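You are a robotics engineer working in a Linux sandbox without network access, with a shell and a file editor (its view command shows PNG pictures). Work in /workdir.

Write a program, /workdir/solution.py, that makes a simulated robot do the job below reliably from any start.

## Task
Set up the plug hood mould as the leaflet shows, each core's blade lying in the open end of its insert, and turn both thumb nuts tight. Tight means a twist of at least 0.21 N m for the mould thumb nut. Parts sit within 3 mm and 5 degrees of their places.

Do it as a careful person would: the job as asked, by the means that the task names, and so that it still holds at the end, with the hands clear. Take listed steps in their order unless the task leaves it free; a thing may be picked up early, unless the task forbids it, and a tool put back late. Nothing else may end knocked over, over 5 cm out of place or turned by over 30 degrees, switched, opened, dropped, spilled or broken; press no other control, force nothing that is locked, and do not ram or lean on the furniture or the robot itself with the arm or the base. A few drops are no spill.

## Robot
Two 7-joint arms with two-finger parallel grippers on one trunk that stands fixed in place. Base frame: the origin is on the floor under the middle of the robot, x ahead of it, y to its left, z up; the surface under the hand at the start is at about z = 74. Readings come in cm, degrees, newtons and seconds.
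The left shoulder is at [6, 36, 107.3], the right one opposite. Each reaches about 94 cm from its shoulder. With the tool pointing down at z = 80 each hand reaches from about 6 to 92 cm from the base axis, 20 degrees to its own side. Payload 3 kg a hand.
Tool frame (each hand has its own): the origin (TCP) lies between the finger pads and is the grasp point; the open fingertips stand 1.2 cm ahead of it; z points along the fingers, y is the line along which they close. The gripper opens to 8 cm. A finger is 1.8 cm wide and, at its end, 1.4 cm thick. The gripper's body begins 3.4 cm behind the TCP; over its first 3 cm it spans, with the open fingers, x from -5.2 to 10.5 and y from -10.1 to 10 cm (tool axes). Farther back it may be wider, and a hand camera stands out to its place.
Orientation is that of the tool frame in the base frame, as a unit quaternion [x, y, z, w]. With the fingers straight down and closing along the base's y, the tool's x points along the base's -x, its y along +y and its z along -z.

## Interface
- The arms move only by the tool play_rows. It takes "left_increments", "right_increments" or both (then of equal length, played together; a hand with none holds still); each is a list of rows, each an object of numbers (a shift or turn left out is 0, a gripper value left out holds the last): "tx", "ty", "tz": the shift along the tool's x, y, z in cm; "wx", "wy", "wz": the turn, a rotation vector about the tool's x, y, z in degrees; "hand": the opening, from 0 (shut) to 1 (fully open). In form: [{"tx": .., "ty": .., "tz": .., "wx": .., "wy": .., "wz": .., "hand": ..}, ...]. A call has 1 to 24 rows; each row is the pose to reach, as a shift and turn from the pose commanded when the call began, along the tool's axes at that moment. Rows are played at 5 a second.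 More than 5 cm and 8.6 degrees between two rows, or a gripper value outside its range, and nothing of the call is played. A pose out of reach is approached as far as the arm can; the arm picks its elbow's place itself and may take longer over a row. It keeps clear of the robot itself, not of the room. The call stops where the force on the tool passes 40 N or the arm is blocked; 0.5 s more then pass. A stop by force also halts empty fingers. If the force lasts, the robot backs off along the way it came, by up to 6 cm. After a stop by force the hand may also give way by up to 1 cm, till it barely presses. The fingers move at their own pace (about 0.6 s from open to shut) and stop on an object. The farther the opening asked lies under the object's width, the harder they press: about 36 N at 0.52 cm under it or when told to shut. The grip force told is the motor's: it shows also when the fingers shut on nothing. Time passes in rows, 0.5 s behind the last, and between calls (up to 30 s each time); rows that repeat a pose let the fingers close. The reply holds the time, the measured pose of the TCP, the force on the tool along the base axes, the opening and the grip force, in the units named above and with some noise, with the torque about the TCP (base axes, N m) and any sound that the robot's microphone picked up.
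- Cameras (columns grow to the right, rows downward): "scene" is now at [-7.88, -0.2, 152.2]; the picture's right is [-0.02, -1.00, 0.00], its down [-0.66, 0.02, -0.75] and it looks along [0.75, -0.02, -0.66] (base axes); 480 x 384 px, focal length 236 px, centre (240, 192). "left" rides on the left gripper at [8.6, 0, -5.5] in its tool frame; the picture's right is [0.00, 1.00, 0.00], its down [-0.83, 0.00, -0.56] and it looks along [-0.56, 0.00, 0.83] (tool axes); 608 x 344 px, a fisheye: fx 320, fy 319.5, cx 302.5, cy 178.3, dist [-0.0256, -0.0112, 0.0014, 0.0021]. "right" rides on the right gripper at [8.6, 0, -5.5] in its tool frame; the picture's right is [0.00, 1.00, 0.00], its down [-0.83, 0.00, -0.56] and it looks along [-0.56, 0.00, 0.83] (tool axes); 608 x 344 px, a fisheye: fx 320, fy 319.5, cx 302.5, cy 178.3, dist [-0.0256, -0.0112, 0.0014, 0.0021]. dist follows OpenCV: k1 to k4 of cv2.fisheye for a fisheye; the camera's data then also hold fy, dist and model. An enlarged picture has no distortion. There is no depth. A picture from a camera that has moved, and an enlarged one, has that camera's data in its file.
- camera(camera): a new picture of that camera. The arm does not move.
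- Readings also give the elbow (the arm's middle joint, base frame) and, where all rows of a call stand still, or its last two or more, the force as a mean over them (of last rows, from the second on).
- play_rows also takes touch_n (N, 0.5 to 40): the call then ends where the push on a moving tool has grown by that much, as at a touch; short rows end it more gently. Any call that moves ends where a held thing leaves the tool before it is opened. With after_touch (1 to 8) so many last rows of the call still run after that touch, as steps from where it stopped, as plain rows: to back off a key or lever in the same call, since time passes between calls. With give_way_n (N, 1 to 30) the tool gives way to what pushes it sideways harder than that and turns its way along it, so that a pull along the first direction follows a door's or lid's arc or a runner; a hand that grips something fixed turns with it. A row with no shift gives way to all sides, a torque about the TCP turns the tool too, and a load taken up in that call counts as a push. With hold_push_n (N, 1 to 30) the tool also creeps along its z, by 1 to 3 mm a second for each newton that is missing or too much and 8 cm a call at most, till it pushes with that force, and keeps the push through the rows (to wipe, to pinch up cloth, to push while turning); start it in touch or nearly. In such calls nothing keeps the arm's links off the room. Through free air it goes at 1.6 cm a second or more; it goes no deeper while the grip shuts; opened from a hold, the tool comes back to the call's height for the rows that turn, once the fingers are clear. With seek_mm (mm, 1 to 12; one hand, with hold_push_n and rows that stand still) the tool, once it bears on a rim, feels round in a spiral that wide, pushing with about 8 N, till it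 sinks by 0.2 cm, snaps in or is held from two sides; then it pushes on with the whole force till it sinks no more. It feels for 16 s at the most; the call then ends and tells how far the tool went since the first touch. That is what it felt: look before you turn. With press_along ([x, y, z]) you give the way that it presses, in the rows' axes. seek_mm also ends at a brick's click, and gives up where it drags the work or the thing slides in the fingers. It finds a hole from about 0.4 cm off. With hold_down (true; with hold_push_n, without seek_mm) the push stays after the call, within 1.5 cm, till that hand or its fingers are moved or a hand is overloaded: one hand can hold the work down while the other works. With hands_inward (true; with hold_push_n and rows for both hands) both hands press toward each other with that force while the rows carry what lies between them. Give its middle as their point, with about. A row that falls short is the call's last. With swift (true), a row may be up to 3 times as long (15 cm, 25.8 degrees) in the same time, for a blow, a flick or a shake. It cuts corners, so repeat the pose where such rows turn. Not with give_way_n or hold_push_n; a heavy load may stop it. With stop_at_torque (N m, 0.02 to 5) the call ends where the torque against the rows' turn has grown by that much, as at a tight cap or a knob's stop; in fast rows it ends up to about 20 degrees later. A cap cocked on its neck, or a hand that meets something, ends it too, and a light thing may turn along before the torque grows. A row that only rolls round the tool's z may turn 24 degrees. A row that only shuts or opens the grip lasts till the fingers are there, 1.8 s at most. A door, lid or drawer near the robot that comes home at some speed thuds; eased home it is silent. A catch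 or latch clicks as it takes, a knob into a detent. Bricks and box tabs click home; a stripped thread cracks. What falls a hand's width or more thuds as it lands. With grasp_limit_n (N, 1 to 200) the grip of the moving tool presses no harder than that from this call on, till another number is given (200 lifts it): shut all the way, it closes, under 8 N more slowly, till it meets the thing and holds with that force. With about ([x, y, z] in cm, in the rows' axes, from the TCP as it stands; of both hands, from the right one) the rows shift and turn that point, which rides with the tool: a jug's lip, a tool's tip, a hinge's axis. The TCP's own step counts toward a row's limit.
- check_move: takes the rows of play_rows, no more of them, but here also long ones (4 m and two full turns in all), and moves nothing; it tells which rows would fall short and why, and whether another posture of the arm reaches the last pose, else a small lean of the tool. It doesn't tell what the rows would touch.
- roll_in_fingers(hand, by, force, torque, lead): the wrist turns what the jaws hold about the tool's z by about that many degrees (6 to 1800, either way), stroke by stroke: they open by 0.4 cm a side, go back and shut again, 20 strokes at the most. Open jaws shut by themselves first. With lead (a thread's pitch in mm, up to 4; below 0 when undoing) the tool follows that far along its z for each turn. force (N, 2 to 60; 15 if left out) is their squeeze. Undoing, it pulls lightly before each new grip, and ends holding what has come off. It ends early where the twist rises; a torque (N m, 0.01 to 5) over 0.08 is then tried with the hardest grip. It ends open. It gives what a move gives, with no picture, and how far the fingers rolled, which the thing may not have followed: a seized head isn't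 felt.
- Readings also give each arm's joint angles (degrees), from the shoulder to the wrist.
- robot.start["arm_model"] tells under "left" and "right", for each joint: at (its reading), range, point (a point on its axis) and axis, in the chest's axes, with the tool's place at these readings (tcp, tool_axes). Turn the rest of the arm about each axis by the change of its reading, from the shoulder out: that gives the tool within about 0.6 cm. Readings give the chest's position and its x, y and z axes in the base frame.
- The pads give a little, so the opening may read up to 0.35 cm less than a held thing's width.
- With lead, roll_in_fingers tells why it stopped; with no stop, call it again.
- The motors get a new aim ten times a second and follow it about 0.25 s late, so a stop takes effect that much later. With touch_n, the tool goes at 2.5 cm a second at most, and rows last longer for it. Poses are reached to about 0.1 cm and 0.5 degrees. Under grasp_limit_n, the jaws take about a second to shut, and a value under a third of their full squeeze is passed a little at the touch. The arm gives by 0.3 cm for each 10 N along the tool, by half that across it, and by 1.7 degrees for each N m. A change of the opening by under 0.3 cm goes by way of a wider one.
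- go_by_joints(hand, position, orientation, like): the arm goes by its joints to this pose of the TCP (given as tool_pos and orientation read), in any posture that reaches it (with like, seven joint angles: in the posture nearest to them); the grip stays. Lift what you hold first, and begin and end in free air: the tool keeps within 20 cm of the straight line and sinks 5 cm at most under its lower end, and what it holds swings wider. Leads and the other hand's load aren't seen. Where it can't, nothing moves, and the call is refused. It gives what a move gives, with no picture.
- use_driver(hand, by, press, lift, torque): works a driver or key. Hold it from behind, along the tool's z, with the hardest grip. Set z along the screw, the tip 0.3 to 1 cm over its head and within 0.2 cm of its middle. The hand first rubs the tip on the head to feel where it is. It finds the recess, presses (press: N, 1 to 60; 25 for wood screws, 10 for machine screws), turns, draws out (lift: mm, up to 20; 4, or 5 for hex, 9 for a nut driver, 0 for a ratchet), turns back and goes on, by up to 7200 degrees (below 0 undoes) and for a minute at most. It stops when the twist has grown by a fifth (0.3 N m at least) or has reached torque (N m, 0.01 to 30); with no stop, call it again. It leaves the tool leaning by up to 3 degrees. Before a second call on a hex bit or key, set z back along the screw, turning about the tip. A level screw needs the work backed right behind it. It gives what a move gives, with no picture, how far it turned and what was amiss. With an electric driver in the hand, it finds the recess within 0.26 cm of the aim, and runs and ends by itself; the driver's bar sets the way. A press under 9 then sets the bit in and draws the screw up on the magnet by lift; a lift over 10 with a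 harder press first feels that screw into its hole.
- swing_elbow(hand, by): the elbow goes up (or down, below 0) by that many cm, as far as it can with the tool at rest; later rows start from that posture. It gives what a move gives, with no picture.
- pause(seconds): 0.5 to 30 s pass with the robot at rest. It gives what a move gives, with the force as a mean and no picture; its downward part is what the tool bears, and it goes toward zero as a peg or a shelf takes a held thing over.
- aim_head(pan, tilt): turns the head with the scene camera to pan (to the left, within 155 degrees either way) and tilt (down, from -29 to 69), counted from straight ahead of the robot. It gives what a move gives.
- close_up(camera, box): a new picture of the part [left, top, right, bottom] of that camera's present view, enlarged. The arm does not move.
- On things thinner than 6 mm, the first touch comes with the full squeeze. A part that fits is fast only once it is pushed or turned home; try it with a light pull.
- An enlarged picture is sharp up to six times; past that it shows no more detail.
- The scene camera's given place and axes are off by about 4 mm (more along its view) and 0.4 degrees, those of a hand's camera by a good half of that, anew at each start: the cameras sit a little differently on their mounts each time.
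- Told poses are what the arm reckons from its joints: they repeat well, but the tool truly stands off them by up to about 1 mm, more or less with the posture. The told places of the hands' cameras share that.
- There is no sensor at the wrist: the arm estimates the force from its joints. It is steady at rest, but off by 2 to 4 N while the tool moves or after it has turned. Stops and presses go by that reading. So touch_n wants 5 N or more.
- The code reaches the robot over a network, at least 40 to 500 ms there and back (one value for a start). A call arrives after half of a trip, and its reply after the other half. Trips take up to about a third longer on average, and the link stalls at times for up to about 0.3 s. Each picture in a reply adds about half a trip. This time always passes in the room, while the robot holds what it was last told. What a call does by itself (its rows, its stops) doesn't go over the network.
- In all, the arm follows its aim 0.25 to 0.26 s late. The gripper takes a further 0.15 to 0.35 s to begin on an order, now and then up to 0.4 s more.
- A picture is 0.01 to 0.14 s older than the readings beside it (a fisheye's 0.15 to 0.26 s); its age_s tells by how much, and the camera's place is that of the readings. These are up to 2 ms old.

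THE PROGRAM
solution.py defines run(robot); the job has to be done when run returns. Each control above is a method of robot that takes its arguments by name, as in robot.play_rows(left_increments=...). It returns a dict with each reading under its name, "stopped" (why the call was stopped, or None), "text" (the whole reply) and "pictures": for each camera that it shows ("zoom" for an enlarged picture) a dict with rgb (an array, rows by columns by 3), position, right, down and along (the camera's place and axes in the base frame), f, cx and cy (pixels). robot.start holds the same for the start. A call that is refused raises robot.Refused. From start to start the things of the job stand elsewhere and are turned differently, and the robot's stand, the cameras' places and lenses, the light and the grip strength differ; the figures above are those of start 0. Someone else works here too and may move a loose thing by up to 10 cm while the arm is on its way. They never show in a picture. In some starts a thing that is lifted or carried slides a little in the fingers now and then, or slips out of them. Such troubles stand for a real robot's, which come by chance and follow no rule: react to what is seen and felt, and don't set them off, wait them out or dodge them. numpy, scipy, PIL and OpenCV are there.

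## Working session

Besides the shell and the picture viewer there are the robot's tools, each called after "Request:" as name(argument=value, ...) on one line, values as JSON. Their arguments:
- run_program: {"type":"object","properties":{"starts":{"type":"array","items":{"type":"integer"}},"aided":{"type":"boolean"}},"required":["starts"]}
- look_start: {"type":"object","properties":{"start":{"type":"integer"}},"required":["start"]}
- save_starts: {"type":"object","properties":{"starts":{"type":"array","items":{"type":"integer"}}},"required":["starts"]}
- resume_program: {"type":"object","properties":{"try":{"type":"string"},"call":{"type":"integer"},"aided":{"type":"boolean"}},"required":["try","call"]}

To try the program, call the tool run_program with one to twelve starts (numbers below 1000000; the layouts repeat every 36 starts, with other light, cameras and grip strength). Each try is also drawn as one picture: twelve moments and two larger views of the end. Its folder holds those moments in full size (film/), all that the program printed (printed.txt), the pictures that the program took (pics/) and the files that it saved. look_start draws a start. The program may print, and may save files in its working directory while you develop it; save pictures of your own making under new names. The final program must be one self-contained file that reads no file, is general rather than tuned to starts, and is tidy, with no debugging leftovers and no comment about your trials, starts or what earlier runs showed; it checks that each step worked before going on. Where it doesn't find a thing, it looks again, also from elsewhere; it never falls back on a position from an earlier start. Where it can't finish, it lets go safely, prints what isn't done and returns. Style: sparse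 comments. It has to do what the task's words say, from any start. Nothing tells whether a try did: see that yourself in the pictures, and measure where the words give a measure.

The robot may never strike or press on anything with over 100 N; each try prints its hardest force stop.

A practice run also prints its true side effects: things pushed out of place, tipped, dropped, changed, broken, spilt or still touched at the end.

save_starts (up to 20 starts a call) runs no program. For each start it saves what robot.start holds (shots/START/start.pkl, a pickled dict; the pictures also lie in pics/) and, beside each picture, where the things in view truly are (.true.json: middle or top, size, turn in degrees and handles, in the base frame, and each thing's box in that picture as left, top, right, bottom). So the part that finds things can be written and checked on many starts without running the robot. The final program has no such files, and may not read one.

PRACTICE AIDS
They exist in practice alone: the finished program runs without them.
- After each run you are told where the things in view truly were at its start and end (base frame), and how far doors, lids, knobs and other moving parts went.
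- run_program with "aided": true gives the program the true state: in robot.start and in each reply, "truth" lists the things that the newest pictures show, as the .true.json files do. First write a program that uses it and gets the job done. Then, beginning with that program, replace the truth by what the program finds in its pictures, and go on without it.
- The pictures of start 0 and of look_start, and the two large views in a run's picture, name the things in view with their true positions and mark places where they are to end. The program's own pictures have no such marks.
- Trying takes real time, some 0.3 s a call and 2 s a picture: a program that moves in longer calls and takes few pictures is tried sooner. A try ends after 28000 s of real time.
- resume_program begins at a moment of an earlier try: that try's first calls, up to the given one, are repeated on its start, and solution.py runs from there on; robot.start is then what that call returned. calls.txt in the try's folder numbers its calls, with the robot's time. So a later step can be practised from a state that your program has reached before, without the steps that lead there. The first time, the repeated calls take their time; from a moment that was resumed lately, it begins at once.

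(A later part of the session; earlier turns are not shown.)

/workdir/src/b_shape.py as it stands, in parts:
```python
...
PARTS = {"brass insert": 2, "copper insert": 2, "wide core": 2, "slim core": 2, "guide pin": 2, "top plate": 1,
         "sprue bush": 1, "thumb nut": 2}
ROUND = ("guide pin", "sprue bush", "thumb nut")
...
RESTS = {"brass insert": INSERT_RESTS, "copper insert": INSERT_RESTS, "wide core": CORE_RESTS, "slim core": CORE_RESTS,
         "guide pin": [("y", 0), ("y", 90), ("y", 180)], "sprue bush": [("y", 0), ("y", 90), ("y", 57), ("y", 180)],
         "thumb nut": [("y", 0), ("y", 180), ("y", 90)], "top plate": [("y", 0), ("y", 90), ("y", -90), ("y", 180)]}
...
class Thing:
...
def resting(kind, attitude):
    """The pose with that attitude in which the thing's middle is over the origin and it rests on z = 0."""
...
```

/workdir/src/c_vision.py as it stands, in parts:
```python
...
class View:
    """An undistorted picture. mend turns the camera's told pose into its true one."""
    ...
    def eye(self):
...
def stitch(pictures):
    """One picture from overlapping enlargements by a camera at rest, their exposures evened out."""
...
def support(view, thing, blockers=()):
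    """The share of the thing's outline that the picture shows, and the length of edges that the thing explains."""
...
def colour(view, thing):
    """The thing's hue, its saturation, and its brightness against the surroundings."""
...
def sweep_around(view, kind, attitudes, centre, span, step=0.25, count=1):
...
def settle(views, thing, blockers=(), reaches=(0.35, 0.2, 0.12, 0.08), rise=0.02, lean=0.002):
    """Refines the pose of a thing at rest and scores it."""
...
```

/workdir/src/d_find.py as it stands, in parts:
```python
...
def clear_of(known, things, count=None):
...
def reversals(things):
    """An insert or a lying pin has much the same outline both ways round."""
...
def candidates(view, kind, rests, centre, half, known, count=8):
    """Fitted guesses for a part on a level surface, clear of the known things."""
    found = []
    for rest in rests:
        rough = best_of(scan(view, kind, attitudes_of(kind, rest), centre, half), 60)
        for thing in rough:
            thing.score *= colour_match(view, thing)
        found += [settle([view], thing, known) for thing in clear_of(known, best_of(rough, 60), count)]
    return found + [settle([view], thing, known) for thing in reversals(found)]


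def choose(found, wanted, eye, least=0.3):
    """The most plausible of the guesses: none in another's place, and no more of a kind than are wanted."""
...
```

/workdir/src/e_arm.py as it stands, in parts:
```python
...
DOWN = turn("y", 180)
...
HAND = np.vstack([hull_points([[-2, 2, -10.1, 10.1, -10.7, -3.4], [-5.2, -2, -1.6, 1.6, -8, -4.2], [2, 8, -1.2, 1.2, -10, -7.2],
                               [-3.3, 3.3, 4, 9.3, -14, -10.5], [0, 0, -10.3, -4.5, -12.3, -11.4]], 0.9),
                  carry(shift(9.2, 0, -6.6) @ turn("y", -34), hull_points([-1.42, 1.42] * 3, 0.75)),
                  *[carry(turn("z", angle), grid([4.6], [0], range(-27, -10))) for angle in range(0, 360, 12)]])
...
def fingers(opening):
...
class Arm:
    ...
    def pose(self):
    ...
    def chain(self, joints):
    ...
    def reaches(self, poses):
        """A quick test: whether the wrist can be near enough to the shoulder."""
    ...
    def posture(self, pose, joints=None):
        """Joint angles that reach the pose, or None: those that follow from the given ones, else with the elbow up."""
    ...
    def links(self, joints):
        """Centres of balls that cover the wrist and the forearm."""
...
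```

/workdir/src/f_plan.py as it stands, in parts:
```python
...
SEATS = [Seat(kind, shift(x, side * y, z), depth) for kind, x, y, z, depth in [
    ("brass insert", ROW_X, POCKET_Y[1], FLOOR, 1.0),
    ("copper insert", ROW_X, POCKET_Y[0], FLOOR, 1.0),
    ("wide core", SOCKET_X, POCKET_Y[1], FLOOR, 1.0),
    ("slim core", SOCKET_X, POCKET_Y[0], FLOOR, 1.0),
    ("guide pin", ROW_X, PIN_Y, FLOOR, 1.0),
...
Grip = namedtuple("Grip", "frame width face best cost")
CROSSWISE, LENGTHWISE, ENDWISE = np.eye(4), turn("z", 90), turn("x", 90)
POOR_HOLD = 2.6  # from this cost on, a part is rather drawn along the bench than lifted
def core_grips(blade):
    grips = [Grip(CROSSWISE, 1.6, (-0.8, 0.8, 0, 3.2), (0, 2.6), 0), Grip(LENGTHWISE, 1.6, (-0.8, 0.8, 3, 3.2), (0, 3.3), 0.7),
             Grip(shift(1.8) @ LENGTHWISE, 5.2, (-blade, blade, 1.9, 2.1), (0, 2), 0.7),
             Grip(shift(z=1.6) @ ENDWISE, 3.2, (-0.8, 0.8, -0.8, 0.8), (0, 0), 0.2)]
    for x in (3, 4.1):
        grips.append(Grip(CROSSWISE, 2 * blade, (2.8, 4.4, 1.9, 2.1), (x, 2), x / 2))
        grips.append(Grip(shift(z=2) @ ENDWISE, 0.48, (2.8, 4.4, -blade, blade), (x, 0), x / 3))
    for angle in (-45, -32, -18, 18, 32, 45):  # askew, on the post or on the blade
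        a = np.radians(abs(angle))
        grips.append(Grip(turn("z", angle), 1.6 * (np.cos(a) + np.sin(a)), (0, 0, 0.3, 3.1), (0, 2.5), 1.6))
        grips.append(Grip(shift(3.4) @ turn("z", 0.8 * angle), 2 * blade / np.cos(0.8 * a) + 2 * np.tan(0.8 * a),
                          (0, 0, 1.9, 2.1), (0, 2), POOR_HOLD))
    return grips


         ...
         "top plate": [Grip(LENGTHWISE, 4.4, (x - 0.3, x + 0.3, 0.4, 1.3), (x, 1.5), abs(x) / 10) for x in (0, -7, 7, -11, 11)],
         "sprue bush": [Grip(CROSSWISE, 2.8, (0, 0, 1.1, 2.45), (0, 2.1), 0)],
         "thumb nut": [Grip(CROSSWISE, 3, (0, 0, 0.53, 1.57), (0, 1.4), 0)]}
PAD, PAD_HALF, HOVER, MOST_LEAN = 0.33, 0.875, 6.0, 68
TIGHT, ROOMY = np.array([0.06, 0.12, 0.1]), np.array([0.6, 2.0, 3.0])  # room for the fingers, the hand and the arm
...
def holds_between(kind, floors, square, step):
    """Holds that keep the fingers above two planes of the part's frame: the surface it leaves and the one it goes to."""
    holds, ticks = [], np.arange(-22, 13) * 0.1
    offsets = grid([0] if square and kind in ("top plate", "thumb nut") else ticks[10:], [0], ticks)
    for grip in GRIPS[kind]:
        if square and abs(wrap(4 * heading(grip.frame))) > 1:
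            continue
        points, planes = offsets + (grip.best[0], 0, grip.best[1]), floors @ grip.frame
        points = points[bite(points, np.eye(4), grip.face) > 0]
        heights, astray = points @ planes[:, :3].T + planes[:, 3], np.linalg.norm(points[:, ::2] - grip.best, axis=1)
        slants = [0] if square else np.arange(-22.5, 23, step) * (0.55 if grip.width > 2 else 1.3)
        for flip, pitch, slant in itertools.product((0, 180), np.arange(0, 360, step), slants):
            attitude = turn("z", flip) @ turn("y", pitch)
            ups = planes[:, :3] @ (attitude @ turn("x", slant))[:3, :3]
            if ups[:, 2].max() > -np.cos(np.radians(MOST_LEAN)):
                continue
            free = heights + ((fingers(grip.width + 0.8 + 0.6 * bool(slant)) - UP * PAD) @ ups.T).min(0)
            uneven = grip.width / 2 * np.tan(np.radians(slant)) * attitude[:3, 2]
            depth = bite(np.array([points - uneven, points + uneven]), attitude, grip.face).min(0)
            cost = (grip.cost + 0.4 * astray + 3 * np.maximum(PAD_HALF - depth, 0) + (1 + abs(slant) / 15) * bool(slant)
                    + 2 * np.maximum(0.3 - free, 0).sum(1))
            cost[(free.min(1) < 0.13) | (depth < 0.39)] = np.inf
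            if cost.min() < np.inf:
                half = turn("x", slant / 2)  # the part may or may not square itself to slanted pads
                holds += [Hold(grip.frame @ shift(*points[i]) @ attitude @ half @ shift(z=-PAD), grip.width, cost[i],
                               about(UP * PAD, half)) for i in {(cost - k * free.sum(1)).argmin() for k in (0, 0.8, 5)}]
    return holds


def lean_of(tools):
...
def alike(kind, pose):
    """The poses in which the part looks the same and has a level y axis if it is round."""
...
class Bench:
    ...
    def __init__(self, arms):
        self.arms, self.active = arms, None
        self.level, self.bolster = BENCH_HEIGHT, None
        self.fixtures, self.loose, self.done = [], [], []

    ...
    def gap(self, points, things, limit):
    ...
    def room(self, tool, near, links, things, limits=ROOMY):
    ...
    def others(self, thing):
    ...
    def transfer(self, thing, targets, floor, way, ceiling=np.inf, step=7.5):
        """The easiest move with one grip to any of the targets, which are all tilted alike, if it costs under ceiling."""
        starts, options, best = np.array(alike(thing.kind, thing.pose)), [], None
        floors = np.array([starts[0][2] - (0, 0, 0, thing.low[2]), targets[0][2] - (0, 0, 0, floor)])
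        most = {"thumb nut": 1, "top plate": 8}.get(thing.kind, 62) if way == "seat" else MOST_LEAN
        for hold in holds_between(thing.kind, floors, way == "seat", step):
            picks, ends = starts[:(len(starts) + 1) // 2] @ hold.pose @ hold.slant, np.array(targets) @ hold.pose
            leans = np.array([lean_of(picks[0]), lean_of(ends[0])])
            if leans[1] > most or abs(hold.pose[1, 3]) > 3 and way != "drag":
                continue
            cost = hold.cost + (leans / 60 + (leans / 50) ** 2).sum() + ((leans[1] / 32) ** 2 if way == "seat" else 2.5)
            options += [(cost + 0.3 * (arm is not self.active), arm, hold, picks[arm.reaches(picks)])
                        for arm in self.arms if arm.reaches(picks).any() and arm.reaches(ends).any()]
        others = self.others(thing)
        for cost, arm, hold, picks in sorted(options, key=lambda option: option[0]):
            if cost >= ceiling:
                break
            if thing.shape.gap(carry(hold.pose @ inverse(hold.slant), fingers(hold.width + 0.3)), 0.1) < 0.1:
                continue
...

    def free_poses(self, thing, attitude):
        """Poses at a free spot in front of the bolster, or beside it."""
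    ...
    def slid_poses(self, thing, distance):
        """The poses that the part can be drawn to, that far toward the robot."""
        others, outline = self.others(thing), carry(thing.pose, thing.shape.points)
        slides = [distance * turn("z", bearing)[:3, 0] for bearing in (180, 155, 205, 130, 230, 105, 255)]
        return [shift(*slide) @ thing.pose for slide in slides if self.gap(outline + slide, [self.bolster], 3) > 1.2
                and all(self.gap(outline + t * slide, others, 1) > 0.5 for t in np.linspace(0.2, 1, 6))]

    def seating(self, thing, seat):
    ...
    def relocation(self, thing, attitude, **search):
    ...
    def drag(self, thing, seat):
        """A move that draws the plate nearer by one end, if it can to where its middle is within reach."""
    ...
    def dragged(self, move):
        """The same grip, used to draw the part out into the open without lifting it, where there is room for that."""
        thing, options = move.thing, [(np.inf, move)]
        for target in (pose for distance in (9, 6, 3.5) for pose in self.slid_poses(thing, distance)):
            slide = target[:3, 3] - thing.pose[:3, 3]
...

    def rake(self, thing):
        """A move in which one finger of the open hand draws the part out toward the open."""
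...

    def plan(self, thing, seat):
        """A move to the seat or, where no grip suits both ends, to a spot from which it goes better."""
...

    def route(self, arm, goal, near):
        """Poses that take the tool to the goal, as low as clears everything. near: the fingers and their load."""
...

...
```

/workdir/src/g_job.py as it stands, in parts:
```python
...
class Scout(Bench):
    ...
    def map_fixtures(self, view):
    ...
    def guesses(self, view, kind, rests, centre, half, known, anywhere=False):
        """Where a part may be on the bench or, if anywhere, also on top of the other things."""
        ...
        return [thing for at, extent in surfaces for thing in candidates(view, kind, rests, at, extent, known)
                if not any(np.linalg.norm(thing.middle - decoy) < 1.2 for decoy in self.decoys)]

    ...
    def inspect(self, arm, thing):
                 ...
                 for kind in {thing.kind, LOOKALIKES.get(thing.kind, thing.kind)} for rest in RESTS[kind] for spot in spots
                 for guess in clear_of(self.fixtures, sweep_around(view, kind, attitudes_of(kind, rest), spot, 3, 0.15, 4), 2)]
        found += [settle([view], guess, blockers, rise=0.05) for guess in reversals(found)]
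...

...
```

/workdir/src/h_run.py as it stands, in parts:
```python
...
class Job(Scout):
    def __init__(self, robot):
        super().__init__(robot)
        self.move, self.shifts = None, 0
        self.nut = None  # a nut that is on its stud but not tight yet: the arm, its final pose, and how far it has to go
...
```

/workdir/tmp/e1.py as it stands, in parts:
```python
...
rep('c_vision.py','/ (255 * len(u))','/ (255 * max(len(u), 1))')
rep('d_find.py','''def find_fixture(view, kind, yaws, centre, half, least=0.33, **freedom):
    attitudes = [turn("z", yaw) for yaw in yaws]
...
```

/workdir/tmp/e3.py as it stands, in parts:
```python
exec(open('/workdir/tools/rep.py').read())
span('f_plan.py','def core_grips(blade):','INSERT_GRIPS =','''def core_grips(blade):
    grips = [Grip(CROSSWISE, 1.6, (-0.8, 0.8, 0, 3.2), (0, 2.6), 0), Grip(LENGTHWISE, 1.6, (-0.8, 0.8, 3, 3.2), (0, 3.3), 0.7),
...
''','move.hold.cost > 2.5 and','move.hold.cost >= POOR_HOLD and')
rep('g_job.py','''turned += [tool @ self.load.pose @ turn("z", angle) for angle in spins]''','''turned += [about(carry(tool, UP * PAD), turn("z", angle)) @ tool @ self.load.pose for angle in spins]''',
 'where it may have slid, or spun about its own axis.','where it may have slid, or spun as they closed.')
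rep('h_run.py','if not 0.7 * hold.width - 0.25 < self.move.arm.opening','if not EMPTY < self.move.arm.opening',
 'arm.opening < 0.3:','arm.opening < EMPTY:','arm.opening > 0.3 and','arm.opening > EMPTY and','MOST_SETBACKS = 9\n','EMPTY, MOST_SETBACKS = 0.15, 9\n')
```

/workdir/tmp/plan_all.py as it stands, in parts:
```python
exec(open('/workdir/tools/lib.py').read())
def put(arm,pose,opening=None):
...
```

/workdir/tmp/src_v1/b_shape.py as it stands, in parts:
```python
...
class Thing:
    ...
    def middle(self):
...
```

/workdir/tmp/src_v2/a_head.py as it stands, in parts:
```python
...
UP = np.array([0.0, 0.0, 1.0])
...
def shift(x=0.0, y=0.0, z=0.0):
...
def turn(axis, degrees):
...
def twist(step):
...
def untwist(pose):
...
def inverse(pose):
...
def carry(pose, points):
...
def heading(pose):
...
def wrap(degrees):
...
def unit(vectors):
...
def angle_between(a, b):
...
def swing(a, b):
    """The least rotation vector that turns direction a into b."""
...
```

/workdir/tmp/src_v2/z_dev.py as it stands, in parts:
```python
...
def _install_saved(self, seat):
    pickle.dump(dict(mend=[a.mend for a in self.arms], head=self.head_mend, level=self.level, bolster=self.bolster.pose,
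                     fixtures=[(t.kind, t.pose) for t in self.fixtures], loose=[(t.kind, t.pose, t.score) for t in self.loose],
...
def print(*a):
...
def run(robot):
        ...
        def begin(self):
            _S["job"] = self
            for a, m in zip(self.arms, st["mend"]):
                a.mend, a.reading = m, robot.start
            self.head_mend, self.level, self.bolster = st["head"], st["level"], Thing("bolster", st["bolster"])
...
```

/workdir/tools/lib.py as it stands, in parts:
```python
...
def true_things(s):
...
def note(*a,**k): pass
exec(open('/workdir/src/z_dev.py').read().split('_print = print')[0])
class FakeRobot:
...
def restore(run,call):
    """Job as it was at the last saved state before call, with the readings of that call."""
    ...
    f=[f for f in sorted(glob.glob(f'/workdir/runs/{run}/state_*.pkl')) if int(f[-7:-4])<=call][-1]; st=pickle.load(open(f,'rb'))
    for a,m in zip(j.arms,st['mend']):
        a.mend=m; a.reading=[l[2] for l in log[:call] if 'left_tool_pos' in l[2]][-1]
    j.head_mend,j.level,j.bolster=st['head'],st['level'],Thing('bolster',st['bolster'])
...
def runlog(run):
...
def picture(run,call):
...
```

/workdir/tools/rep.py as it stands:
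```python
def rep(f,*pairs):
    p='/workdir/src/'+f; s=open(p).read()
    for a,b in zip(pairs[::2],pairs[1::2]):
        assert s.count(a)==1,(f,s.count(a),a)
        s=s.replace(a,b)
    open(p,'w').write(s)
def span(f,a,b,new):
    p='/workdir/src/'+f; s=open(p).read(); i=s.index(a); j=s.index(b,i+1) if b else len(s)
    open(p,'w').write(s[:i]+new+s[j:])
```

```bash
cd /workdir && cat > tmp/v5.py <<'P'
exec(open('tools/lib.py').read())
j=restore('018_start35',60); i=int(np.argmin([np.linalg.norm(t.middle[:2]-(93,-33)) for t in j.loose])); t=j.loose[i]=Thing(j.loose[i].kind,shift(.5)@j.loose[i].pose)
a=j.arms[1]; p=carry(t.pose,(4.2,0,2.2)); O=j.others(t); print(p,[(f.kind,heading(f.pose).round()) for f in j.fixtures])
for sl in (0,-10,-20):
  print('slant',sl,' pitch -50..50')
  for yaw in list(range(-40,51,15))+list(range(125,236,15)):
    s=''
    for pitch in range(-50,51,5):
        T=shift(*p)@turn('z',yaw)@DOWN@turn('y',pitch)@turn('x',sl*(1 if yaw>90 else -1))@shift(z=-PAD); q=a.posture(T)
        if q is None: s+='  .  '; continue
        r=j.room(T,fingers(3),a.links(q),O); k=np.argmin(r-TIGHT+[5,0,0]); s+=('%s%+.1f'%('fhl'[k],r[k]) if a.posture(shift(z=6)@T,q) is not None else ' hov ')
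    print('%4d'%yaw,s)
P
python3 tmp/v5.py
```

```text
[ 91.09 -33.81  76.2 ] [('leaflet', np.float64(0.0)), ('leaflet', np.float64(-1.0)), ('pin block', np.float64(-0.0)), ('bush block', np.float64(-1.0)), ('rack', np.float64(-0.0))]
slant 0  pitch -50..50
 -40 h-2.0h-1.1h-0.8h-0.8h-0.5  .    .    .    .    .    .    .    .    .    .    .    .    .    .    .    .  
 -25 h-2.0h-1.1h-0.7h-0.7h-0.7h-0.7  .    .    .    .    .    .    .    .    .    .    .    .    .    .    .  
 -10 h-2.0h-1.1h-0.6l-0.5l-0.6h-0.7l-0.9  .    .    .    .    .    .    .    .    .    .    .    .    .    .  
   5 h-2.0h-1.1h-0.7l-1.4l-1.9l-2.0l-1.7  .    .    .    .    .    .    .    .    .    .    .    .    .    .  
  20 h-2.0h-1.4l-2.1l-2.9l-3.4l-3.3  .    .    .    .    .    .    .    .    .    .    .    .    .    .    .  
  35 l-4.3l-4.7l-5.2l-5.5l-5.2l-4.2  .    .    .    .    .    .    .    .    .    .    .    .    .    .    .  
  50 l-4.3l-4.0l-4.5l-5.0  .    .    .    .    .    .    .    .    .    .    .    .    .    .    .    .    .  
 125   .    .    .    .    .    .    .    .    .    .    .    .    .    .    .    .    .    .    .    .    .  
 140   .    .    .    .    .    .    .    .    .    .    .    .    .    .    .    .  h-0.5h-0.7h-0.8h-0.9h-1.0
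 155   .    .    .    .    .    .    .    .    .    .    .    .    .    .    .  h-0.7h-0.7h-0.7h-0.7h-0.6h-0.6
 170   .    .    .    .    .    .    .    .    .    .    .    .    .    .  h-1.0h-1.0h-1.0h-1.0h-0.6h-0.6l-1.8
 185   .    .    .    .    .    .    .    .    .    .    .    .    .    .  l-1.7l-2.0l-1.9l-1.3h-1.1h-1.1l-1.5
 200   .    .    .    .    .    .    .    .    .    .    .    .    .    .    .    .    .    .    .    .    .  
 215   .    .    .    .    .    .    .    .    .    .    .    .    .    .    .    .    .    .    .    .    .  
 230   .    .    .    .    .    .    .    .    .    .    .    .    .    .    .    .    .  l-4.9l-4.4l-4.0l-4.3
slant -10  pitch -50..50
 -40   .    .    .    .    .    .    .    .    .    .    .    .    .    .    .    .    .    .    .    .    .  
 -25 h-2.2h-1.3h-0.8h-0.7h-0.7  .    .    .    .    .    .    .    .    .    .    .    .    .    .    .    .  
 -10 h-2.2h-1.3h-0.7h-0.8h-0.8h-0.7  .    .    .    .    .    .    .    .    .    .    .    .    .    .    .  
   5 h-2.2h-1.3h-0.5h-0.5h-1.1h-0.5h-0.3  .    .    .    .    .    .    .    .    .    .    .    .    .    .  
  20 h-2.2h-1.4h-1.4h-1.4l-1.5l-1.4l-0.9  .    .    .    .    .    .    .    .    .    .    .    .    .    .  
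  35 h-2.2l-1.5l-2.0l-2.4l-2.8l-2.7l-2.1  .    .    .    .    .    .    .    .    .    .    .    .    .    .  
  50 l-4.5l-4.8l-5.0l-5.0l-4.8l-4.2l-3.2  .    .    .    .    .    .    .    .    .    .    .    .    .    .  
 125   .    .    .    .    .    .    .    .    .    .    .    .    .    .    .    .    .    .    .    .    .  
 140   .    .    .    .    .    .    .    .    .    .    .    .    .    .    .    .    .    .    .    .    .  
 155   .    .    .    .    .    .    .    .    .    .    .    .    .    .    .    .  h-0.7h-0.7h-0.8h-1.0h-1.0
 170   .    .    .    .    .    .    .    .    .    .    .    .    .    .    .  h-0.7h-0.8h-0.8h-0.7h-0.6l-0.8
 185   .    .    .    .    .    .    .    .    .    .    .    .    .    .  h-0.9h-0.8h-0.9h-0.8h-0.9h-0.9l-2.2
 200   .    .    .    .    .    .    .    .    .    .    .    .    .    .  l-0.8l-1.3l-1.5l-1.1h-0.9h-0.9l-1.5
 215   .    .    .    .    .    .    .    .    .    .    .    .    .    .    .    .    .    .    .    .    .  
 230   .    .    .    .    .    .    .    .    .    .    .    .    .    .    .    .  l-4.8l-5.0l-5.0l-4.8l-4.5
slant -20  pitch -50..50
 -40   .    .    .    .    .    .    .    .    .    .    .    .    .    .    .    .    .    .    .    .    .  
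 -25 h-2.5h-1.6  .    .    .    .    .    .    .    .    .    .    .    .    .    .    .    .    .    .    .  
 -10 h-2.5h-1.6h-0.8h-0.9h-0.8  .    .    .    .    .    .    .    .    .    .    .    .    .    .    .    .  
   5 h-2.5h-1.6h-0.8h-0.7h-0.4h+0.1  .    .    .    .    .    .    .    .    .    .    .    .    .    .    .  
  20 l-2.5h-1.6h-0.8h-1.2h-0.6h-0.2l+0.4h+0.8  .    .    .    .    .    .    .    .    .    .    .    .    .  
  35 h-2.5h-1.6h-1.5h-1.4h-1.5l-1.0l-0.5l-0.1  .    .    .    .    .    .    .    .    .    .    .    .    .  
  50 h-2.5l-1.7l-1.7l-1.8l-2.1l-2.1l-1.8l-1.1l-0.5  .    .    .    .    .    .    .    .    .    .    .    .  
 125   .    .    .    .    .    .    .    .    .    .    .    .    .    .    .    .    .    .    .    .    .  
 140   .    .    .    .    .    .    .    .    .    .    .    .    .    .    .    .    .    .    .    .    .  
 155   .    .    .    .    .    .    .    .    .    .    .    .    .    .    .    .    .    .    .  h-1.5h-1.5
 170   .    .    .    .    .    .    .    .    .    .    .    .    .    .    .    .  h-0.8h-0.9h-0.8h-0.8h-0.8
 185   .    .    .    .    .    .    .    .    .    .    .    .    .    .    .  h+0.1h-0.4h-0.7h-0.6l-0.7l-1.9
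 200   .    .    .    .    .    .    .    .    .    .    .    .    .  h+0.5h-0.4h-0.7h-0.7h-0.6h-0.6l-1.7l-2.5
 215   .    .    .    .    .    .    .    .    .    .    .    .    .  l-0.1l-0.5h-1.2h-1.1  .    .    .    .  
 230   .    .    .    .    .    .    .    .    .    .    .    .    .    .    .    .    .  l-1.7  .    .    .  
```

```bash
cd /workdir && cat > tmp/e4.py <<'P'
exec(open('/workdir/tools/rep.py').read())
span('f_plan.py','    for x in (3, 4.1):\n','    return grips','''    for x in (3, 4.1):
        grips.append(Grip(CROSSWISE, 2 * blade, (2.8, 4.4, 1.9, 2.1), (x, 2), x / 2))
        grips.append(Grip(shift(z=2) @ ENDWISE, 0.48, (2.8, 4.4, -blade, blade), (x, 0), x / 3))
        for askew in (turn("z", angle) for angle in (-36, -24, -12, 12, 24, 36)):
            width = (2 * blade + min(5.3 - x, 1.9) * abs(askew[1, 0])) / askew[0, 0]
            grips.append(Grip(shift(x) @ askew, width, (-0.2, 0.2, 1.8, 2.2), (0, 2), POOR_HOLD + x / 10))
    for askew in (turn("z", angle) for angle in (-45, -22, 22, 45)):
        grips.append(Grip(askew, 1.6 * np.abs(askew[0, :2]).sum(), (0, 0, 0.3, 3.1), (0, 2.5), 1.6))
''')
rep('f_plan.py','''        if square and abs(wrap(4 * heading(grip.frame))) > 1:
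            continue
''','''        if abs(wrap(4 * heading(grip.frame))) > 1 and (square or floors[:, 2].min() < 0.99):
            continue  # a grip askew only serves to move a standing part
''')
P
python3 tmp/e4.py; export OMP_NUM_THREADS=1; python3 tmp/v4.py 0
cat > tmp/mc.py <<'P'
exec(open('tools/lib.py').read())
rng=np.random.default_rng(int(sys.argv[1])); n=0; out=Counter()
for run in ['018_start%d'%s for s in (13,35,16,25,28,3,6,29)][int(sys.argv[1])::2]:
    j=restore(run,30)
    for i,t0 in enumerate(list(j.loose)):
        if t0.kind=='top plate' or (t0.middle[0]<j.bolster.middle[0]+14 and t0.middle[1]>j.bolster.middle[1]-22): continue
        for k in range(2):
            rest=RESTS[t0.kind][rng.integers(len(RESTS[t0.kind]))]
            t=Thing(t0.kind,shift(*t0.middle[:2]+rng.uniform(-2.5,2.5,2),j.level)@resting(t0.kind,turn('z',rng.uniform(0,360))@turn(*rest)))
            if j.gap(carry(t.pose,t.shape.corners),j.others(t0),1)<0: continue
            j.loose[i]=t; seat=next(x for x in SEATS if x.kind==t.kind); chain=[]; t1=time.time()
            for _ in range(6):
                m=j.plan(j.loose[i],seat)
                if not m: m=j.rake(j.loose[i])
                chain.append(m and '%s%.0f'%(m.way,m.cost))
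                if not m or m.way=='seat': break
                j.loose[i]=Thing(t.kind,m.target)
            j.loose[i]=t0; ok=bool(m) and m.way=='seat'; out[ok]+=1
            if not ok or any('rake' in c for c in chain): print(run,t.kind,rest,t.middle-j.bolster.pose[:3,3],round(heading(t.pose)),chain,'%.0fs'%(time.time()-t1),flush=True)
print(out)
P
(timeout 520 python3 tmp/mc.py 0 > tmp/o0 2>&1 & timeout 520 python3 tmp/mc.py 1 > tmp/o1 2>&1; wait); cat tmp/o0 tmp/o1
```

```text
0 wide core[ 88.33 -36.9   75.57] h150 t0 Move(right c8.39 w2.8 hc2.9 open4.2/4.2 pick y-174 l10 end y-174 l10 DRAG sl0 at[3. 0. 2.]) [0.58 0.54 1.27] 28s
1 wide core[ 82.89 -34.36  75.57] h150 t0 Move(right c5.24 w2.1 hc1.6 open4.3/3.3 pick y172 l0 end y172 l0 SHIFT sl0 at[0.  0.  2.5]) [0.6  0.75 3.  ] 4s
2 wide core[ 44.91 -16.82  75.57] h150 t0 Move(right c0.65 w1.6 hc0.0 open3.8/2.8 pick y-30 l0 end y180 l0 SEAT sl0 at[0.  0.  2.6]) [0.6 2.  3. ] 0s
0 wide core[ 93.49 -33.61  75.6 ] h-175 t0 None None 30s
018_start13 wide core ('y', 165) [17.11 -6.13  1.29] 114 ['shift7', 'shift3', 'shift3', 'shift3', 'shift3', 'shift3'] 32s
018_start13 thumb nut ('y', 90) [16.3  13.17  1.5 ] -165 ['shift5', 'shift3', 'shift3', 'shift3', 'shift3', 'shift3'] 11s
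018_start13 thumb nut ('y', 90) [16.92 10.96  1.5 ] 10 ['shift4', 'shift3', 'shift3', 'shift3', 'shift3', 'shift3'] 10s
018_start16 sprue bush ('y', 90) [20.01 11.06  1.39] -44 [None] 2s
018_start16 sprue bush ('y', 180) [16.37 11.54  1.23] -126 ['shift5', 'shift3', 'shift3', 'shift3', 'shift3', 'shift3'] 28s
018_start16 wide core ('y', 165) [  2.91 -24.97   1.29] -161 ['drag7', 'shift3', 'shift3', 'shift3', 'shift3', 'shift3'] 31s
018_start16 thumb nut ('y', 180) [17.95  5.05  0.78] -108 ['shift8', 'shift3', 'shift3', 'shift3', 'shift3', 'shift3'] 17s
018_start16 thumb nut ('y', 180) [21.17  3.51  0.78] -142 [None] 1s
018_start28 sprue bush ('y', 57) [ 20.56 -11.17   1.24] -16 [None] 1s
018_start28 thumb nut ('y', 180) [19.08  3.3   0.79] 93 ['shift6', 'shift3', 'shift3', 'shift3', 'shift3', 'shift3'] 14s
018_start28 thumb nut ('y', 90) [16.82  3.64  1.5 ] -77 ['shift5', 'shift3', 'shift3', 'shift3', 'shift3', 'shift3'] 9s
018_start28 thumb nut ('y', 180) [17.95 -3.94  0.79] 154 ['shift6', 'shift3', 'shift3', 'shift3', 'shift3', 'shift3'] 17s
018_start6 thumb nut ('y', 90) [15.68 12.5   1.5 ] -7 ['shift4', 'shift3', 'shift3', 'shift3', 'shift3', 'shift3'] 11s
018_start6 thumb nut ('y', 90) [20.39  8.93  1.5 ] -10 ['shift5', 'shift3', 'shift3', 'shift3', 'shift3', 'shift3'] 11s
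018_start6 thumb nut ('y', 180) [20.62 -0.28  0.79] -96 ['shift5', 'shift3', 'shift3', 'shift3', 'shift3', 'shift3'] 18s
018_start6 thumb nut ('y', 90) [20.51  1.93  1.5 ] 96 ['rake6', 'shift6', 'shift3', 'shift3', 'shift3', 'shift3'] 14s
018_start6 sprue bush ('y', 57) [ 12.56 -26.25   1.24] 10 ['rake5', 'shift9', 'seat3'] 12s
Counter({False: 16, True: 14})
018_start35 sprue bush ('y', 57) [ 14.75 -27.83   1.24] -62 ['rake12', 'rake5', 'rake5', 'seat7'] 35s
018_start35 wide core ('y', 26) [ 25.25 -29.91   1.  ] -89 [None] 6s
018_start35 wide core ('x', 90) [ 25.2 -28.4   0.8] -76 [None] 6s
018_start25 thumb nut ('y', 90) [22.25  6.36  1.5 ] 42 ['shift9', 'shift3', 'shift3', 'shift3', 'shift3', 'shift3'] 9s
018_start3 thumb nut ('y', 180) [  8.16 -21.01   0.78] -127 ['shift4', 'shift3', 'shift3', 'shift3', 'shift3', 'shift3'] 17s
018_start3 thumb nut ('y', 180) [21.78 13.45  0.78] -111 ['shift8', 'shift4', 'shift4', 'shift3', 'shift3', 'shift3'] 15s
018_start3 thumb nut ('y', 90) [22.38 10.47  1.5 ] 29 [None] 1s
018_start29 sprue bush ('y', 90) [19.93  3.71  1.39] 77 [None] 1s
018_start29 thumb nut ('y', 90) [21.97 28.78  1.5 ] 152 ['shift4', 'shift3', 'shift3', 'shift3', 'shift3', 'shift3'] 9s
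018_start29 guide pin ('y', 180) [ 23.87 -40.67   2.1 ] -104 [None] 8s
Counter({True: 13, False: 9})
```

```bash
cd /workdir && cat > tmp/e5.py <<'P'
exec(open('/workdir/tools/rep.py').read())
rep('f_plan.py','min(5.3 - x, 1.9) * abs','1.9 * abs')
span('f_plan.py','    def plan(self, thing, seat):','    def route(','''    def righting(self, thing, attitude, ceiling=np.inf):
        """A move that turns the part to the attitude, or so nearly that it settles there when let go."""
        best, tilting = None, swing(attitude[2, :3], alike(thing.kind, thing.pose)[0][2, :3])
        for short in (0, 7.5, 15)[:1 if np.linalg.norm(tilting) < 1.2 else 2 if thing.kind == "guide pin" else 3]:
            move = self.relocation(thing, attitude @ twist(np.r_[0, 0, 0, -np.radians(short) * unit(tilting)]), ceiling=ceiling - short / 4)
            if move:
                best, ceiling = move, move.cost + short / 4
        return best

    def plan(self, thing, seat):
        """A move to the seat or, where no grip suits both ends, to a spot from which it goes better."""
        move = self.seating(thing, seat)
        if not move or move.cost > 3:
            move = self.righting(thing, np.eye(4), move.cost - 1.5 * self.shifts if move else np.inf) or move
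        if thing.kind == "top plate" and thing.tilt < 5 and (not move or move.cost > 7):
            return self.drag(thing, seat) or move
        sides = [("y", 90), ("y", -90)] if thing.kind in ROUND else [("x", 90), ("x", -90), ("y", -90)]
        for side in sides + [("y", 180)] * int(thing.tilt < 172) if thing.tilt > 110 else ():
            move = move or self.righting(thing, turn(*side))
        if not move or thing.tilt < 5 and move.cost > 9:
            attitude = alike(thing.kind, thing.pose)[0]
            move = (not move and self.relocation(thing, attitude, ceiling=9)
                    or self.relocation(thing, attitude, ceiling=move.cost if move else np.inf, step=2.5) or move)
        if not move or move.hold.cost >= POOR_HOLD and angle_between(move.target[2, :3], thing.pose[2, :3]) < 5:
            move = min(filter(None, [move and self.dragged(move), self.rake(thing)]), key=lambda option: option.cost, default=None)
        return move

''')
rep('f_plan.py','self.arms, self.active = arms, None','self.arms, self.active, self.shifts = arms, None, 0',
 '''        thing, options = move.thing, [(np.inf, move)]
''','''        thing, options = move.thing, [(np.inf, move)]
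''','''        """The poses that the part can be drawn to, that far toward the robot."""
''','''        """The poses that the part can be drawn to, that far toward the robot."""
        if thing.low[2] > self.level + 0.5:
            return []
''')
rep('h_run.py','self.move, self.shifts = None, 0','self.move = None')
P
python3 tmp/e5.py; export OMP_NUM_THREADS=1; python3 tmp/v4.py 0 | tail -4
cat > tmp/mc.py <<'P'
exec(open('tools/lib.py').read())
rng=np.random.default_rng(int(sys.argv[1])); n=0; out=Counter()
def settled(kind,pose):
    c=alike(kind,pose)[0]; ups=[turn(a,s*d)[2,:3] for a,d in RESTS[kind] for s in ((1,-1) if kind in ROUND else (1,))]
    a=min(ups,key=lambda u:angle_between(u,c[2,:3])); t=Thing(kind,c)
    return shift(*t.middle[:2],t.low[2])@resting(kind,c@twist(np.r_[0,0,0,swing(a,c[2,:3])]))
for run in ['018_start%d'%s for s in (13,35,16,25,28,3,6,29)][int(sys.argv[1])::2]:
    j=restore(run,30); ALL=list(j.loose); K=list(PARTS)
    for t0 in ALL:
        if t0.kind=='top plate' or (t0.middle[0]<j.bolster.middle[0]+14 and t0.middle[1]>j.bolster.middle[1]-22): continue
        j.loose=[t for t in ALL if K.index(t.kind)>=K.index(t0.kind)]; j.done=[s for s in SEATS if K.index(s.kind)<K.index(t0.kind)]; i=j.loose.index(t0)
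        for k in range(2):
            rest=RESTS[t0.kind][rng.integers(len(RESTS[t0.kind]))]
            t=Thing(t0.kind,shift(*t0.middle[:2]+rng.uniform(-2.5,2.5,2),j.level)@resting(t0.kind,turn('z',rng.uniform(0,360))@turn(*rest)))
            if j.gap(carry(t.pose,t.shape.corners),j.others(t0),1)<0: continue
            j.loose[i]=t; seat=next(x for x in SEATS if x.kind==t.kind); chain=[]; t1=time.time()
            for j.shifts in range(6):
                m=j.plan(j.loose[i],seat)
                chain.append(m and '%s%.0f/%.0f'%(m.way,m.cost,Thing(t.kind,m.target).tilt))
                if not m or m.way=='seat': break
                j.loose[i]=Thing(t.kind,settled(t.kind,m.target))
            j.loose[i]=t0; ok=bool(m) and m.way=='seat'; out[ok]+=1
            if not ok or len(chain)>3: print(run,t.kind,rest,t.middle-j.bolster.pose[:3,3],round(heading(t.pose)),*chain,'%.0fs'%(time.time()-t1),flush=True)
print(out)
P
(timeout 480 python3 tmp/mc.py 0 > tmp/o0 2>&1 & timeout 480 python3 tmp/mc.py 1 > tmp/o1 2>&1; wait); cat tmp/o0 tmp/o1
```

```text
0 wide core[ 88.33 -36.9   75.57] h150 t0 Move(right c7.25 w2.8 hc3.0 open5.0/5.0 pick y-174 l8 end y-174 l8 DRAG sl0 at[4.1 0.  2. ]) [0.42 1.1  1.83] 4s
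1 wide core[ 85.15 -35.42  75.57] h150 t0 Move(right c4.51 w8.0 hc0.0 open8.0/8.0 pick y-90 l0 end y-90 l0 RAKE sl0 at[2.07 1.22 1.17]) [0.6  1.9  1.81] 4s
2 wide core[ 78.15 -35.42  75.57] h150 t0 Move(right c3.07 w1.6 hc0.7 open3.8/2.8 pick y60 l7 end y-90 l7 SEAT sl0 at[0.  0.  3.3]) [0.6  0.73 3.  ] 3s
0 wide core[ 93.49 -33.61  75.6 ] h-175 t0 None None 33s
018_start13 wide core ('x', 90) [ 25.58 -25.02   0.8 ] 140 drag20/90 shift6/90 shift8/15 seat0/0 14s
018_start13 guide pin ('y', 90) [18.24  6.94  0.6 ] -24 shift7/90 shift6/90 shift8/8 seat1/0 3s
018_start16 sprue bush ('y', 90) [20.01 11.06  1.39] -44 None 2s
018_start16 thumb nut ('y', 180) [21.17  3.51  0.78] -142 None 2s
018_start28 sprue bush ('y', 57) [ 20.56 -11.17   1.24] -16 None 1s
018_start28 thumb nut ('y', 0) [21.05 -4.03  0.78] -24 None 4s
Counter({True: 26, False: 4})
018_start35 sprue bush ('y', 57) [ 14.75 -27.83   1.24] -62 rake12/57 rake5/57 rake5/57 seat8/0 36s
018_start35 wide core ('y', 26) [ 25.25 -29.91   1.  ] -89 None 5s
018_start35 wide core ('x', 90) [ 25.2 -28.4   0.8] -76 None 6s
018_start25 guide pin ('y', 180) [ 21.57 -41.29   2.1 ] 127 drag10/180 shift10/90 shift10/0 seat1/0 24s
018_start3 thumb nut ('y', 90) [22.38 10.47  1.5 ] 29 None 2s
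018_start29 sprue bush ('y', 90) [19.93  3.71  1.39] 77 None 2s
Counter({True: 18, False: 4})
```

```bash
cd /workdir && cat > tmp/v5.py <<'P'
exec(open('tools/lib.py').read())
j=restore('018_start35',60); i=int(np.argmin([np.linalg.norm(t.middle[:2]-(93,-33)) for t in j.loose])); t=j.loose[i]=Thing(j.loose[i].kind,shift(.5)@j.loose[i].pose)
a=j.arms[1]; O=j.others(t); T=j.free_poses(t,t.pose)
floors=np.array([t.pose[2]-(0,0,0,t.low[2]),T[0][2]-(0,0,0,j.level)]); print(floors)
H=holds_between(t.kind,floors,False,2.5); print(len(H)); R=[]
for h in H:
    p=t.pose@h.pose@h.slant
    if not a.reaches(p) or lean_of(p)>45: continue
    hand=carry(p,HAND); g=j.gap(hand,O,2)
    if g<0: continue
    q=a.posture(p)
    if q is None: continue
    r=j.room(p,fingers(h.width+1.4),a.links(q),O)
    R.append((r[1:].min(),h.cost,heading(p@DOWN),lean_of(p),2*np.degrees(untwist(h.slant)[3]),h.width,*carry(h.pose,UP*PAD),a.posture(shift(z=6)@p,q) is not None,t.shape.gap(carry(h.pose@inverse(h.slant),fingers(h.width+.3)),.1),t.gap(carry(p,fingers(h.width+2.2)),.2),*np.degrees(q)[[1,3,4,6]]))
print(np.array(sorted(R)[::-1][:12]))
P
python3 tmp/v5.py
```

```text
[[0. 0. 1. 0.]
 [0. 0. 1. 0.]]
121302
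[[   1.09    7.25   16.61   29.94   22.75    1.59    3.61   -0.1     2.6     1.      0.      0.2    77.77   44.7   -22.57    9.45]
 [   0.99    6.78   16.61   29.94   22.75    1.59    3.71   -0.08    2.4     1.      0.02    0.2    77.67   45.18  -22.7     9.65]
 [   0.81    7.49   16.61   32.37   26.      1.59    3.61   -0.1     2.5     1.      0.      0.2    78.22   44.24  -26.4    13.58]
 [   0.81    7.49 -163.39   32.37  -26.      1.59    3.61   -0.1     2.5     1.      0.      0.2    78.08   44.58  -26.55 -166.22]
 [   0.74    7.41 -163.39   33.86  -26.      1.59    3.61   -0.1     2.5     1.     -0.      0.2    76.47   48.4   -28.1  -163.28]
 [   0.74    7.41   16.61   33.86   26.      1.59    3.61   -0.1     2.5     1.     -0.      0.2    76.57   48.13  -27.96   16.52]
 [   0.71    6.88   16.61   27.65   19.5     1.59    3.61   -0.1     2.6     1.      0.      0.2    77.59   44.81  -18.45    5.1 ]
 [   0.64    6.09   16.61   27.65   19.5     1.59    3.81   -0.06    2.3     1.      0.04    0.2    77.21   45.98  -18.69    5.42]
 [   0.59    7.16   16.61   31.57   22.75    1.59    3.61   -0.1     2.6     1.     -0.      0.2    76.09   48.73  -23.91   11.98]
 [   0.56    7.25 -163.39   29.94  -22.75    1.59    3.61   -0.1     2.6     1.      0.      0.2    77.61   45.07  -22.7  -170.37]
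 [   0.54    7.45   16.61   35.45   26.      1.59    3.61   -0.1     2.6     1.     -0.01    0.2    75.23   51.36  -29.55   19.55]
 [   0.54    7.45 -163.39   35.45  -26.      1.59    3.61   -0.1     2.6     1.     -0.01    0.2    75.17   51.57  -29.71 -160.24]]
```

```bash
cd /workdir && cat > tmp/e6.py <<'P'
exec(open('/workdir/tools/rep.py').read())
rep('f_plan.py','1.9 * abs','2.2 * abs','fingers(hold.width + 0.3)), 0.1)','fingers(hold.width + 0.5)), 0.1)',
'''"sprue bush": [Grip(CROSSWISE, 2.8, (0, 0, 1.1, 2.45), (0, 2.1), 0)],''','''"sprue bush": [Grip(CROSSWISE, 2.8, (0, 0, 1.1, 2.45), (0, 2.1), 0),
                        Grip(shift(z=1.23) @ ENDWISE, 2.45, (-0.5, 0.5, -0.5, 0.5), (0, 0), 0.8)],''',
'''"thumb nut": [Grip(CROSSWISE, 3, (0, 0, 0.53, 1.57), (0, 1.4), 0)]}''','''"thumb nut": [Grip(CROSSWISE, 3, (0, 0, 0.53, 1.57), (0, 1.4), 0),
                       Grip(shift(z=0.79) @ ENDWISE, 1.57, (-0.6, 0.6, -0.6, 0.6), (0, 0), 0.8)]}''')
P
python3 tmp/e6.py; export OMP_NUM_THREADS=1; python3 tmp/v4.py 0 | tail -4 &
cat > tmp/sv.py <<'P'
exec(open('tools/lib.py').read())
def overviews(run):
    log=runlog(run); C=[i+1 for i,l in enumerate(log) if l[0]=='close_up' and l[1]['camera']=='scene']
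    return [C[i:i+6] for i in range(0,len(C),6)]
if __name__=='__main__':
  for run in sorted(glob.glob('runs/018_*')):
    run=run[5:]; s=int(run.split('start')[1]); j=restore(run,30); j.loose=[]
    view=View(stitch([picture(run,c) for c in overviews(run)[0]]),j.head_mend); t0=time.time()
    j.map_fixtures(view); print(s,[(f.kind[:4],round(heading(f.pose)),round(f.score,2)) for f in j.fixtures[2:]],'%.1f'%(time.time()-t0))
    T=[c for k,c,_,_ in true_things(s)]
    G=choose(j.guesses(view,'guide pin',RESTS['guide pin'][:2],carry(j.bolster.pose,(-2,0,0)),(36,42),j.standing),{'guide pin':9},view.eye)
    for g in G:
        d=min((np.linalg.norm(g.middle-c) if k!='top plate' else np.linalg.norm((g.middle-c)*(1,.2,1))*.6,k) for k,c,_,_ in true_things(s))
        if d[0]<2.5 and d[1]!='guide pin': continue
        e=[support(view,Thing(g.kind,g.pose@shift(z=z)),j.standing)[0] for z in (-3,3)]
        if d[0]<1.2 or g.score>.42: print('   ','TRUE ' if d[0]<1.2 else 'false',g.middle[:2].round(),'t%.0f s%.2f'%(g.tilt,g.score),np.round(e,2),np.round(colour(view,g),2))
P
python3 tmp/sv.py | sed 's/np.float64//g'; wait
```

```text
13 [('rack', 0, (0.6)), ('pin ', 0, (0.81)), ('bush', 0, (0.86))] 1.2
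    TRUE  [ 50. -11.] t0 s0.63 [0.12 0.14] [32.45  0.44  0.98]
    TRUE  [81. -6.] t0 s0.57 [0.12 0.07] [211.55   0.13   0.65]
    false [ 83. -20.] t90 s0.46 [0.22 0.26] [209.98   0.34   0.97]
16 [('rack', 0, (0.62)), ('pin ', 0, (0.77)), ('bush', 0, (0.88))] 1.1
    TRUE  [58. -4.] t0 s0.71 [0.14 0.2 ] [28.62  0.41  0.97]
    TRUE  [57. 11.] t0 s0.64 [0.1  0.17] [32.62  0.46  1.08]
25 [('rack', 0, (0.59)), ('pin ', 23, (0.71)), ('bush', 0, (0.86))] 0.9
    TRUE  [73. 17.] t0 s0.61 [0.1  0.14] [67.5   0.04  0.65]
    TRUE  [67. 20.] t90 s0.44 [0.12 0.09] [39.59  0.17  1.1 ]
    false [89. 20.] t0 s0.45 [0.07 0.27] [47.    0.08  1.25]
28 [('rack', 0, (0.62)), ('pin ', -6, (0.75)), ('bush', -1, (0.82))] 1.0
    TRUE  [46. 32.] t0 s0.70 [0.11 0.14] [33.13  0.46  0.64]
    TRUE  [80. 37.] t0 s0.59 [0.09 0.17] [30.75  0.32  0.61]
    false [ 93. -32.] t90 s0.62 [0.19 0.22] [33.    0.09  1.35]
    false [ 94. -11.] t0 s0.52 [0.04 0.32] [31.12  0.09  1.17]
29 [('rack', 0, (0.65)), ('pin ', 10, (0.88)), ('bush', 0, (0.87))] 1.0
    TRUE  [58. 26.] t0 s0.67 [0.1  0.17] [36.35  0.32  0.66]
    false [ 93. -43.] t90 s0.59 [0.39 0.2 ] [62.28  0.03  1.71]
    TRUE  [77. 23.] t90 s0.56 [0.13 0.25] [170.29   0.05   0.57]
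    false [92. 14.] t0 s0.50 [0.04 0.29] [61.4   0.03  1.35]
3 [('rack', 0, (0.61)), ('pin ', 0, (0.73)), ('bush', 0, (0.89))] 1.0
    TRUE  [75. 15.] t0 s0.63 [0.13 0.23] [207.4    0.19   0.69]
    TRUE  [75.  5.] t0 s0.61 [0.17 0.08] [208.05   0.26   0.56]
    false [99. 38.] t0 s0.54 [0.32 0.52] [179.22   0.02   0.76]
    false [ 91. -43.] t90 s0.62 [0.28 0.28] [33.48  0.41  1.16]
    false [99. 20.] t0 s0.61 [0.   0.21] [46.71  0.02  1.52]
35 [('rack', 0, (0.64)), ('pin ', 0, (0.78)), ('bush', -1, (0.87))] 1.0
    TRUE  [ 54. -10.] t0 s0.68 [0.17 0.17] [30.6   0.46  1.04]
    TRUE  [60. 17.] t0 s0.64 [0.11 0.16] [30.06  0.34  0.92]
    false [79. 22.] t90 s0.51 [0.31 0.14] [28.64  0.51  1.07]
6 [('rack', 1, (0.6)), ('pin ', 1, (0.81)), ('bush', 2, (0.89))] 1.1
    TRUE  [62.  5.] t0 s0.73 [0.14 0.17] [201.24   0.05   0.7 ]
    TRUE  [69.  5.] t0 s0.72 [0.15 0.18] [197.63   0.11   0.66]
2 wide core[ 78.15 -35.42  75.57] h150 t0 Move(right c3.07 w1.6 hc0.7 open3.8/2.8 pick y60 l7 end y-90 l7 SEAT sl0 at[0.  0.  3.3]) [0.6  0.73 3.  ] 3s
0 wide core[ 93.49 -33.61  75.6 ] h-175 t0 Move(right c12.32 w1.7 hc6.1 open3.9/3.9 pick y17 l28 end y17 l22 DRAG sl20 at[ 3.81 -0.06  2.3 ]) [0.6  0.88 0.64] 34s
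1 wide core[ 89.63 -29.02  75.6 ] h-175 t0 Move(right c4.71 w1.6 hc0.0 open3.8/2.8 pick y5 l22 end y120 l23 SHIFT sl0 at[0.  0.  2.6]) [0.6  1.45 2.43] 3s
2 wide core[ 49.91 -15.95  75.6 ] h-60 t0 Move(right c0.31 w1.6 hc0.0 open3.8/2.8 pick y-60 l0 end y-0 l0 SEAT sl0 at[0.  0.  2.6]) [0.6 2.  3. ] 0s
```

```bash
cd /workdir && cat > tmp/e7.py <<'P'
exec(open('/workdir/tools/rep.py').read())
rep('d_find.py','''    return found + [settle([view], thing, known) for thing in reversals(found)]
''','''    found += [settle([view], thing, known) for thing in reversals(found)]
    for pin in found if kind == "guide pin" else ():  # a mere edge of something else goes on beyond the pin's ends
        pin.score += 0.1 - 0.7 * max(support(view, Thing(kind, pin.pose @ shift(z=z)), known)[0] for z in (-3, 3))
    return found
''')
rep('g_job.py','''                if not any(np.linalg.norm(thing.middle - decoy) < 1.2 for decoy in self.decoys)]''',
'''                if all(np.linalg.norm(thing.middle - decoy) > 1.2 for decoy in self.decoys)
                and any(np.hypot(*(thing.middle - arm.pivots[0])[:2]) < 92 for arm in self.arms)]''',
'''                 for guess in clear_of(self.fixtures, sweep_around(''','''                 for guess in clear_of(self.fixtures + self.seated, sweep_around(''')
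rep('h_run.py','0.15, 9\n','0.15, 12\n')
rep('z_dev.py','dict(mend=[a.mend for a in self.arms],','dict(mend=[a.mend for a in self.arms], offset=[a.offset for a in self.arms],',
'''            for a, m in zip(self.arms, st["mend"]):
                a.mend, a.reading = m, robot.start''','''            for a, m, o in zip(self.arms, st["mend"], st.get("offset", np.zeros((2, 3)))):
                a.mend, a.reading, a.offset = m, robot.start, o''')
s=open('/workdir/tools/lib.py').read().replace("""for a,m in zip(j.arms,st['mend']):
        a.mend=m;""","""for a,m,o in zip(j.arms,st['mend'],st.get('offset',np.zeros((2,3)))):
        a.mend=m; a.offset=o;"""); open('/workdir/tools/lib.py','w').write(s)
P
python3 tmp/e7.py; export OMP_NUM_THREADS=1; (timeout 560 python3 tmp/plan_all.py "range(0,36,2)" > tmp/o0 2>&1 & timeout 560 python3 tmp/plan_all.py "range(1,36,2)" > tmp/o1 2>&1; wait); cat tmp/o0 tmp/o1 | grep -E "NO PLAN|TO |Error|line|RAKE|DRAG" | cut -c1-200; cat tmp/o0 tmp/o1 | grep time | awk '{printf "%s:%s ",$1,$3}'; cat tmp/o0 tmp/o1 | grep -c SHIFT; tools/build.sh dev
```

```text
3 top plate[81.1  0.3 74.8] h-4 t0 Move(left c7.03 w4.4 hc1.2 open6.6/5.6 pick y-94 l8 end y-94 l8 DRAG sl0 at[ 0.  11.   1.3]) [0. 1.] 
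13 wide core[ 88.3 -37.   75.6] h149 t0 Move(right c7.19 w2.2 hc2.9 open4.4/4.4 pick y173 l7 end y173 l7 DRAG sl0 at[3. 0. 2.]) [0. 5.] 
25 thumb nut[ 86.7  -27.1   74.78] h122 t0 Move(right c6.26 w8.0 hc0.0 open8.0/8.0 pick y3 l15 end y3 l15 RAKE sl0 at[ 1.54 -1.34  1.37]) [0. 0. 0.] 
35 wide core[ 93.5 -33.5  75.6] h-175 t0 Move(right c11.86 w1.2 hc4.7 open2.6/2.6 pick y-175 l35 end y-175 l30 DRAG sl-23 at[3.  0.  2.3]) [0. 0. 0.] 
35 top plate[83.2 -4.5 74.8] h-175 t0 Move(right c8.81 w4.4 hc3.6 open6.6/5.6 pick y95 l9 end y95 l8 DRAG sl4 at[ 0.  10.5  1.6]) [0. 0.] 
0:10 2:8 4:10 6:15 8:9 10:11 12:6 14:7 16:14 18:9 20:12 22:9 24:6 26:8 28:9 30:8 32:8 34:8 1:23 3:28 5:11 7:15 9:9 11:9 13:16 15:10 17:7 19:8 21:8 23:18 25:14 27:6 29:9 31:8 33:5 35:71 53
1867 lines
```

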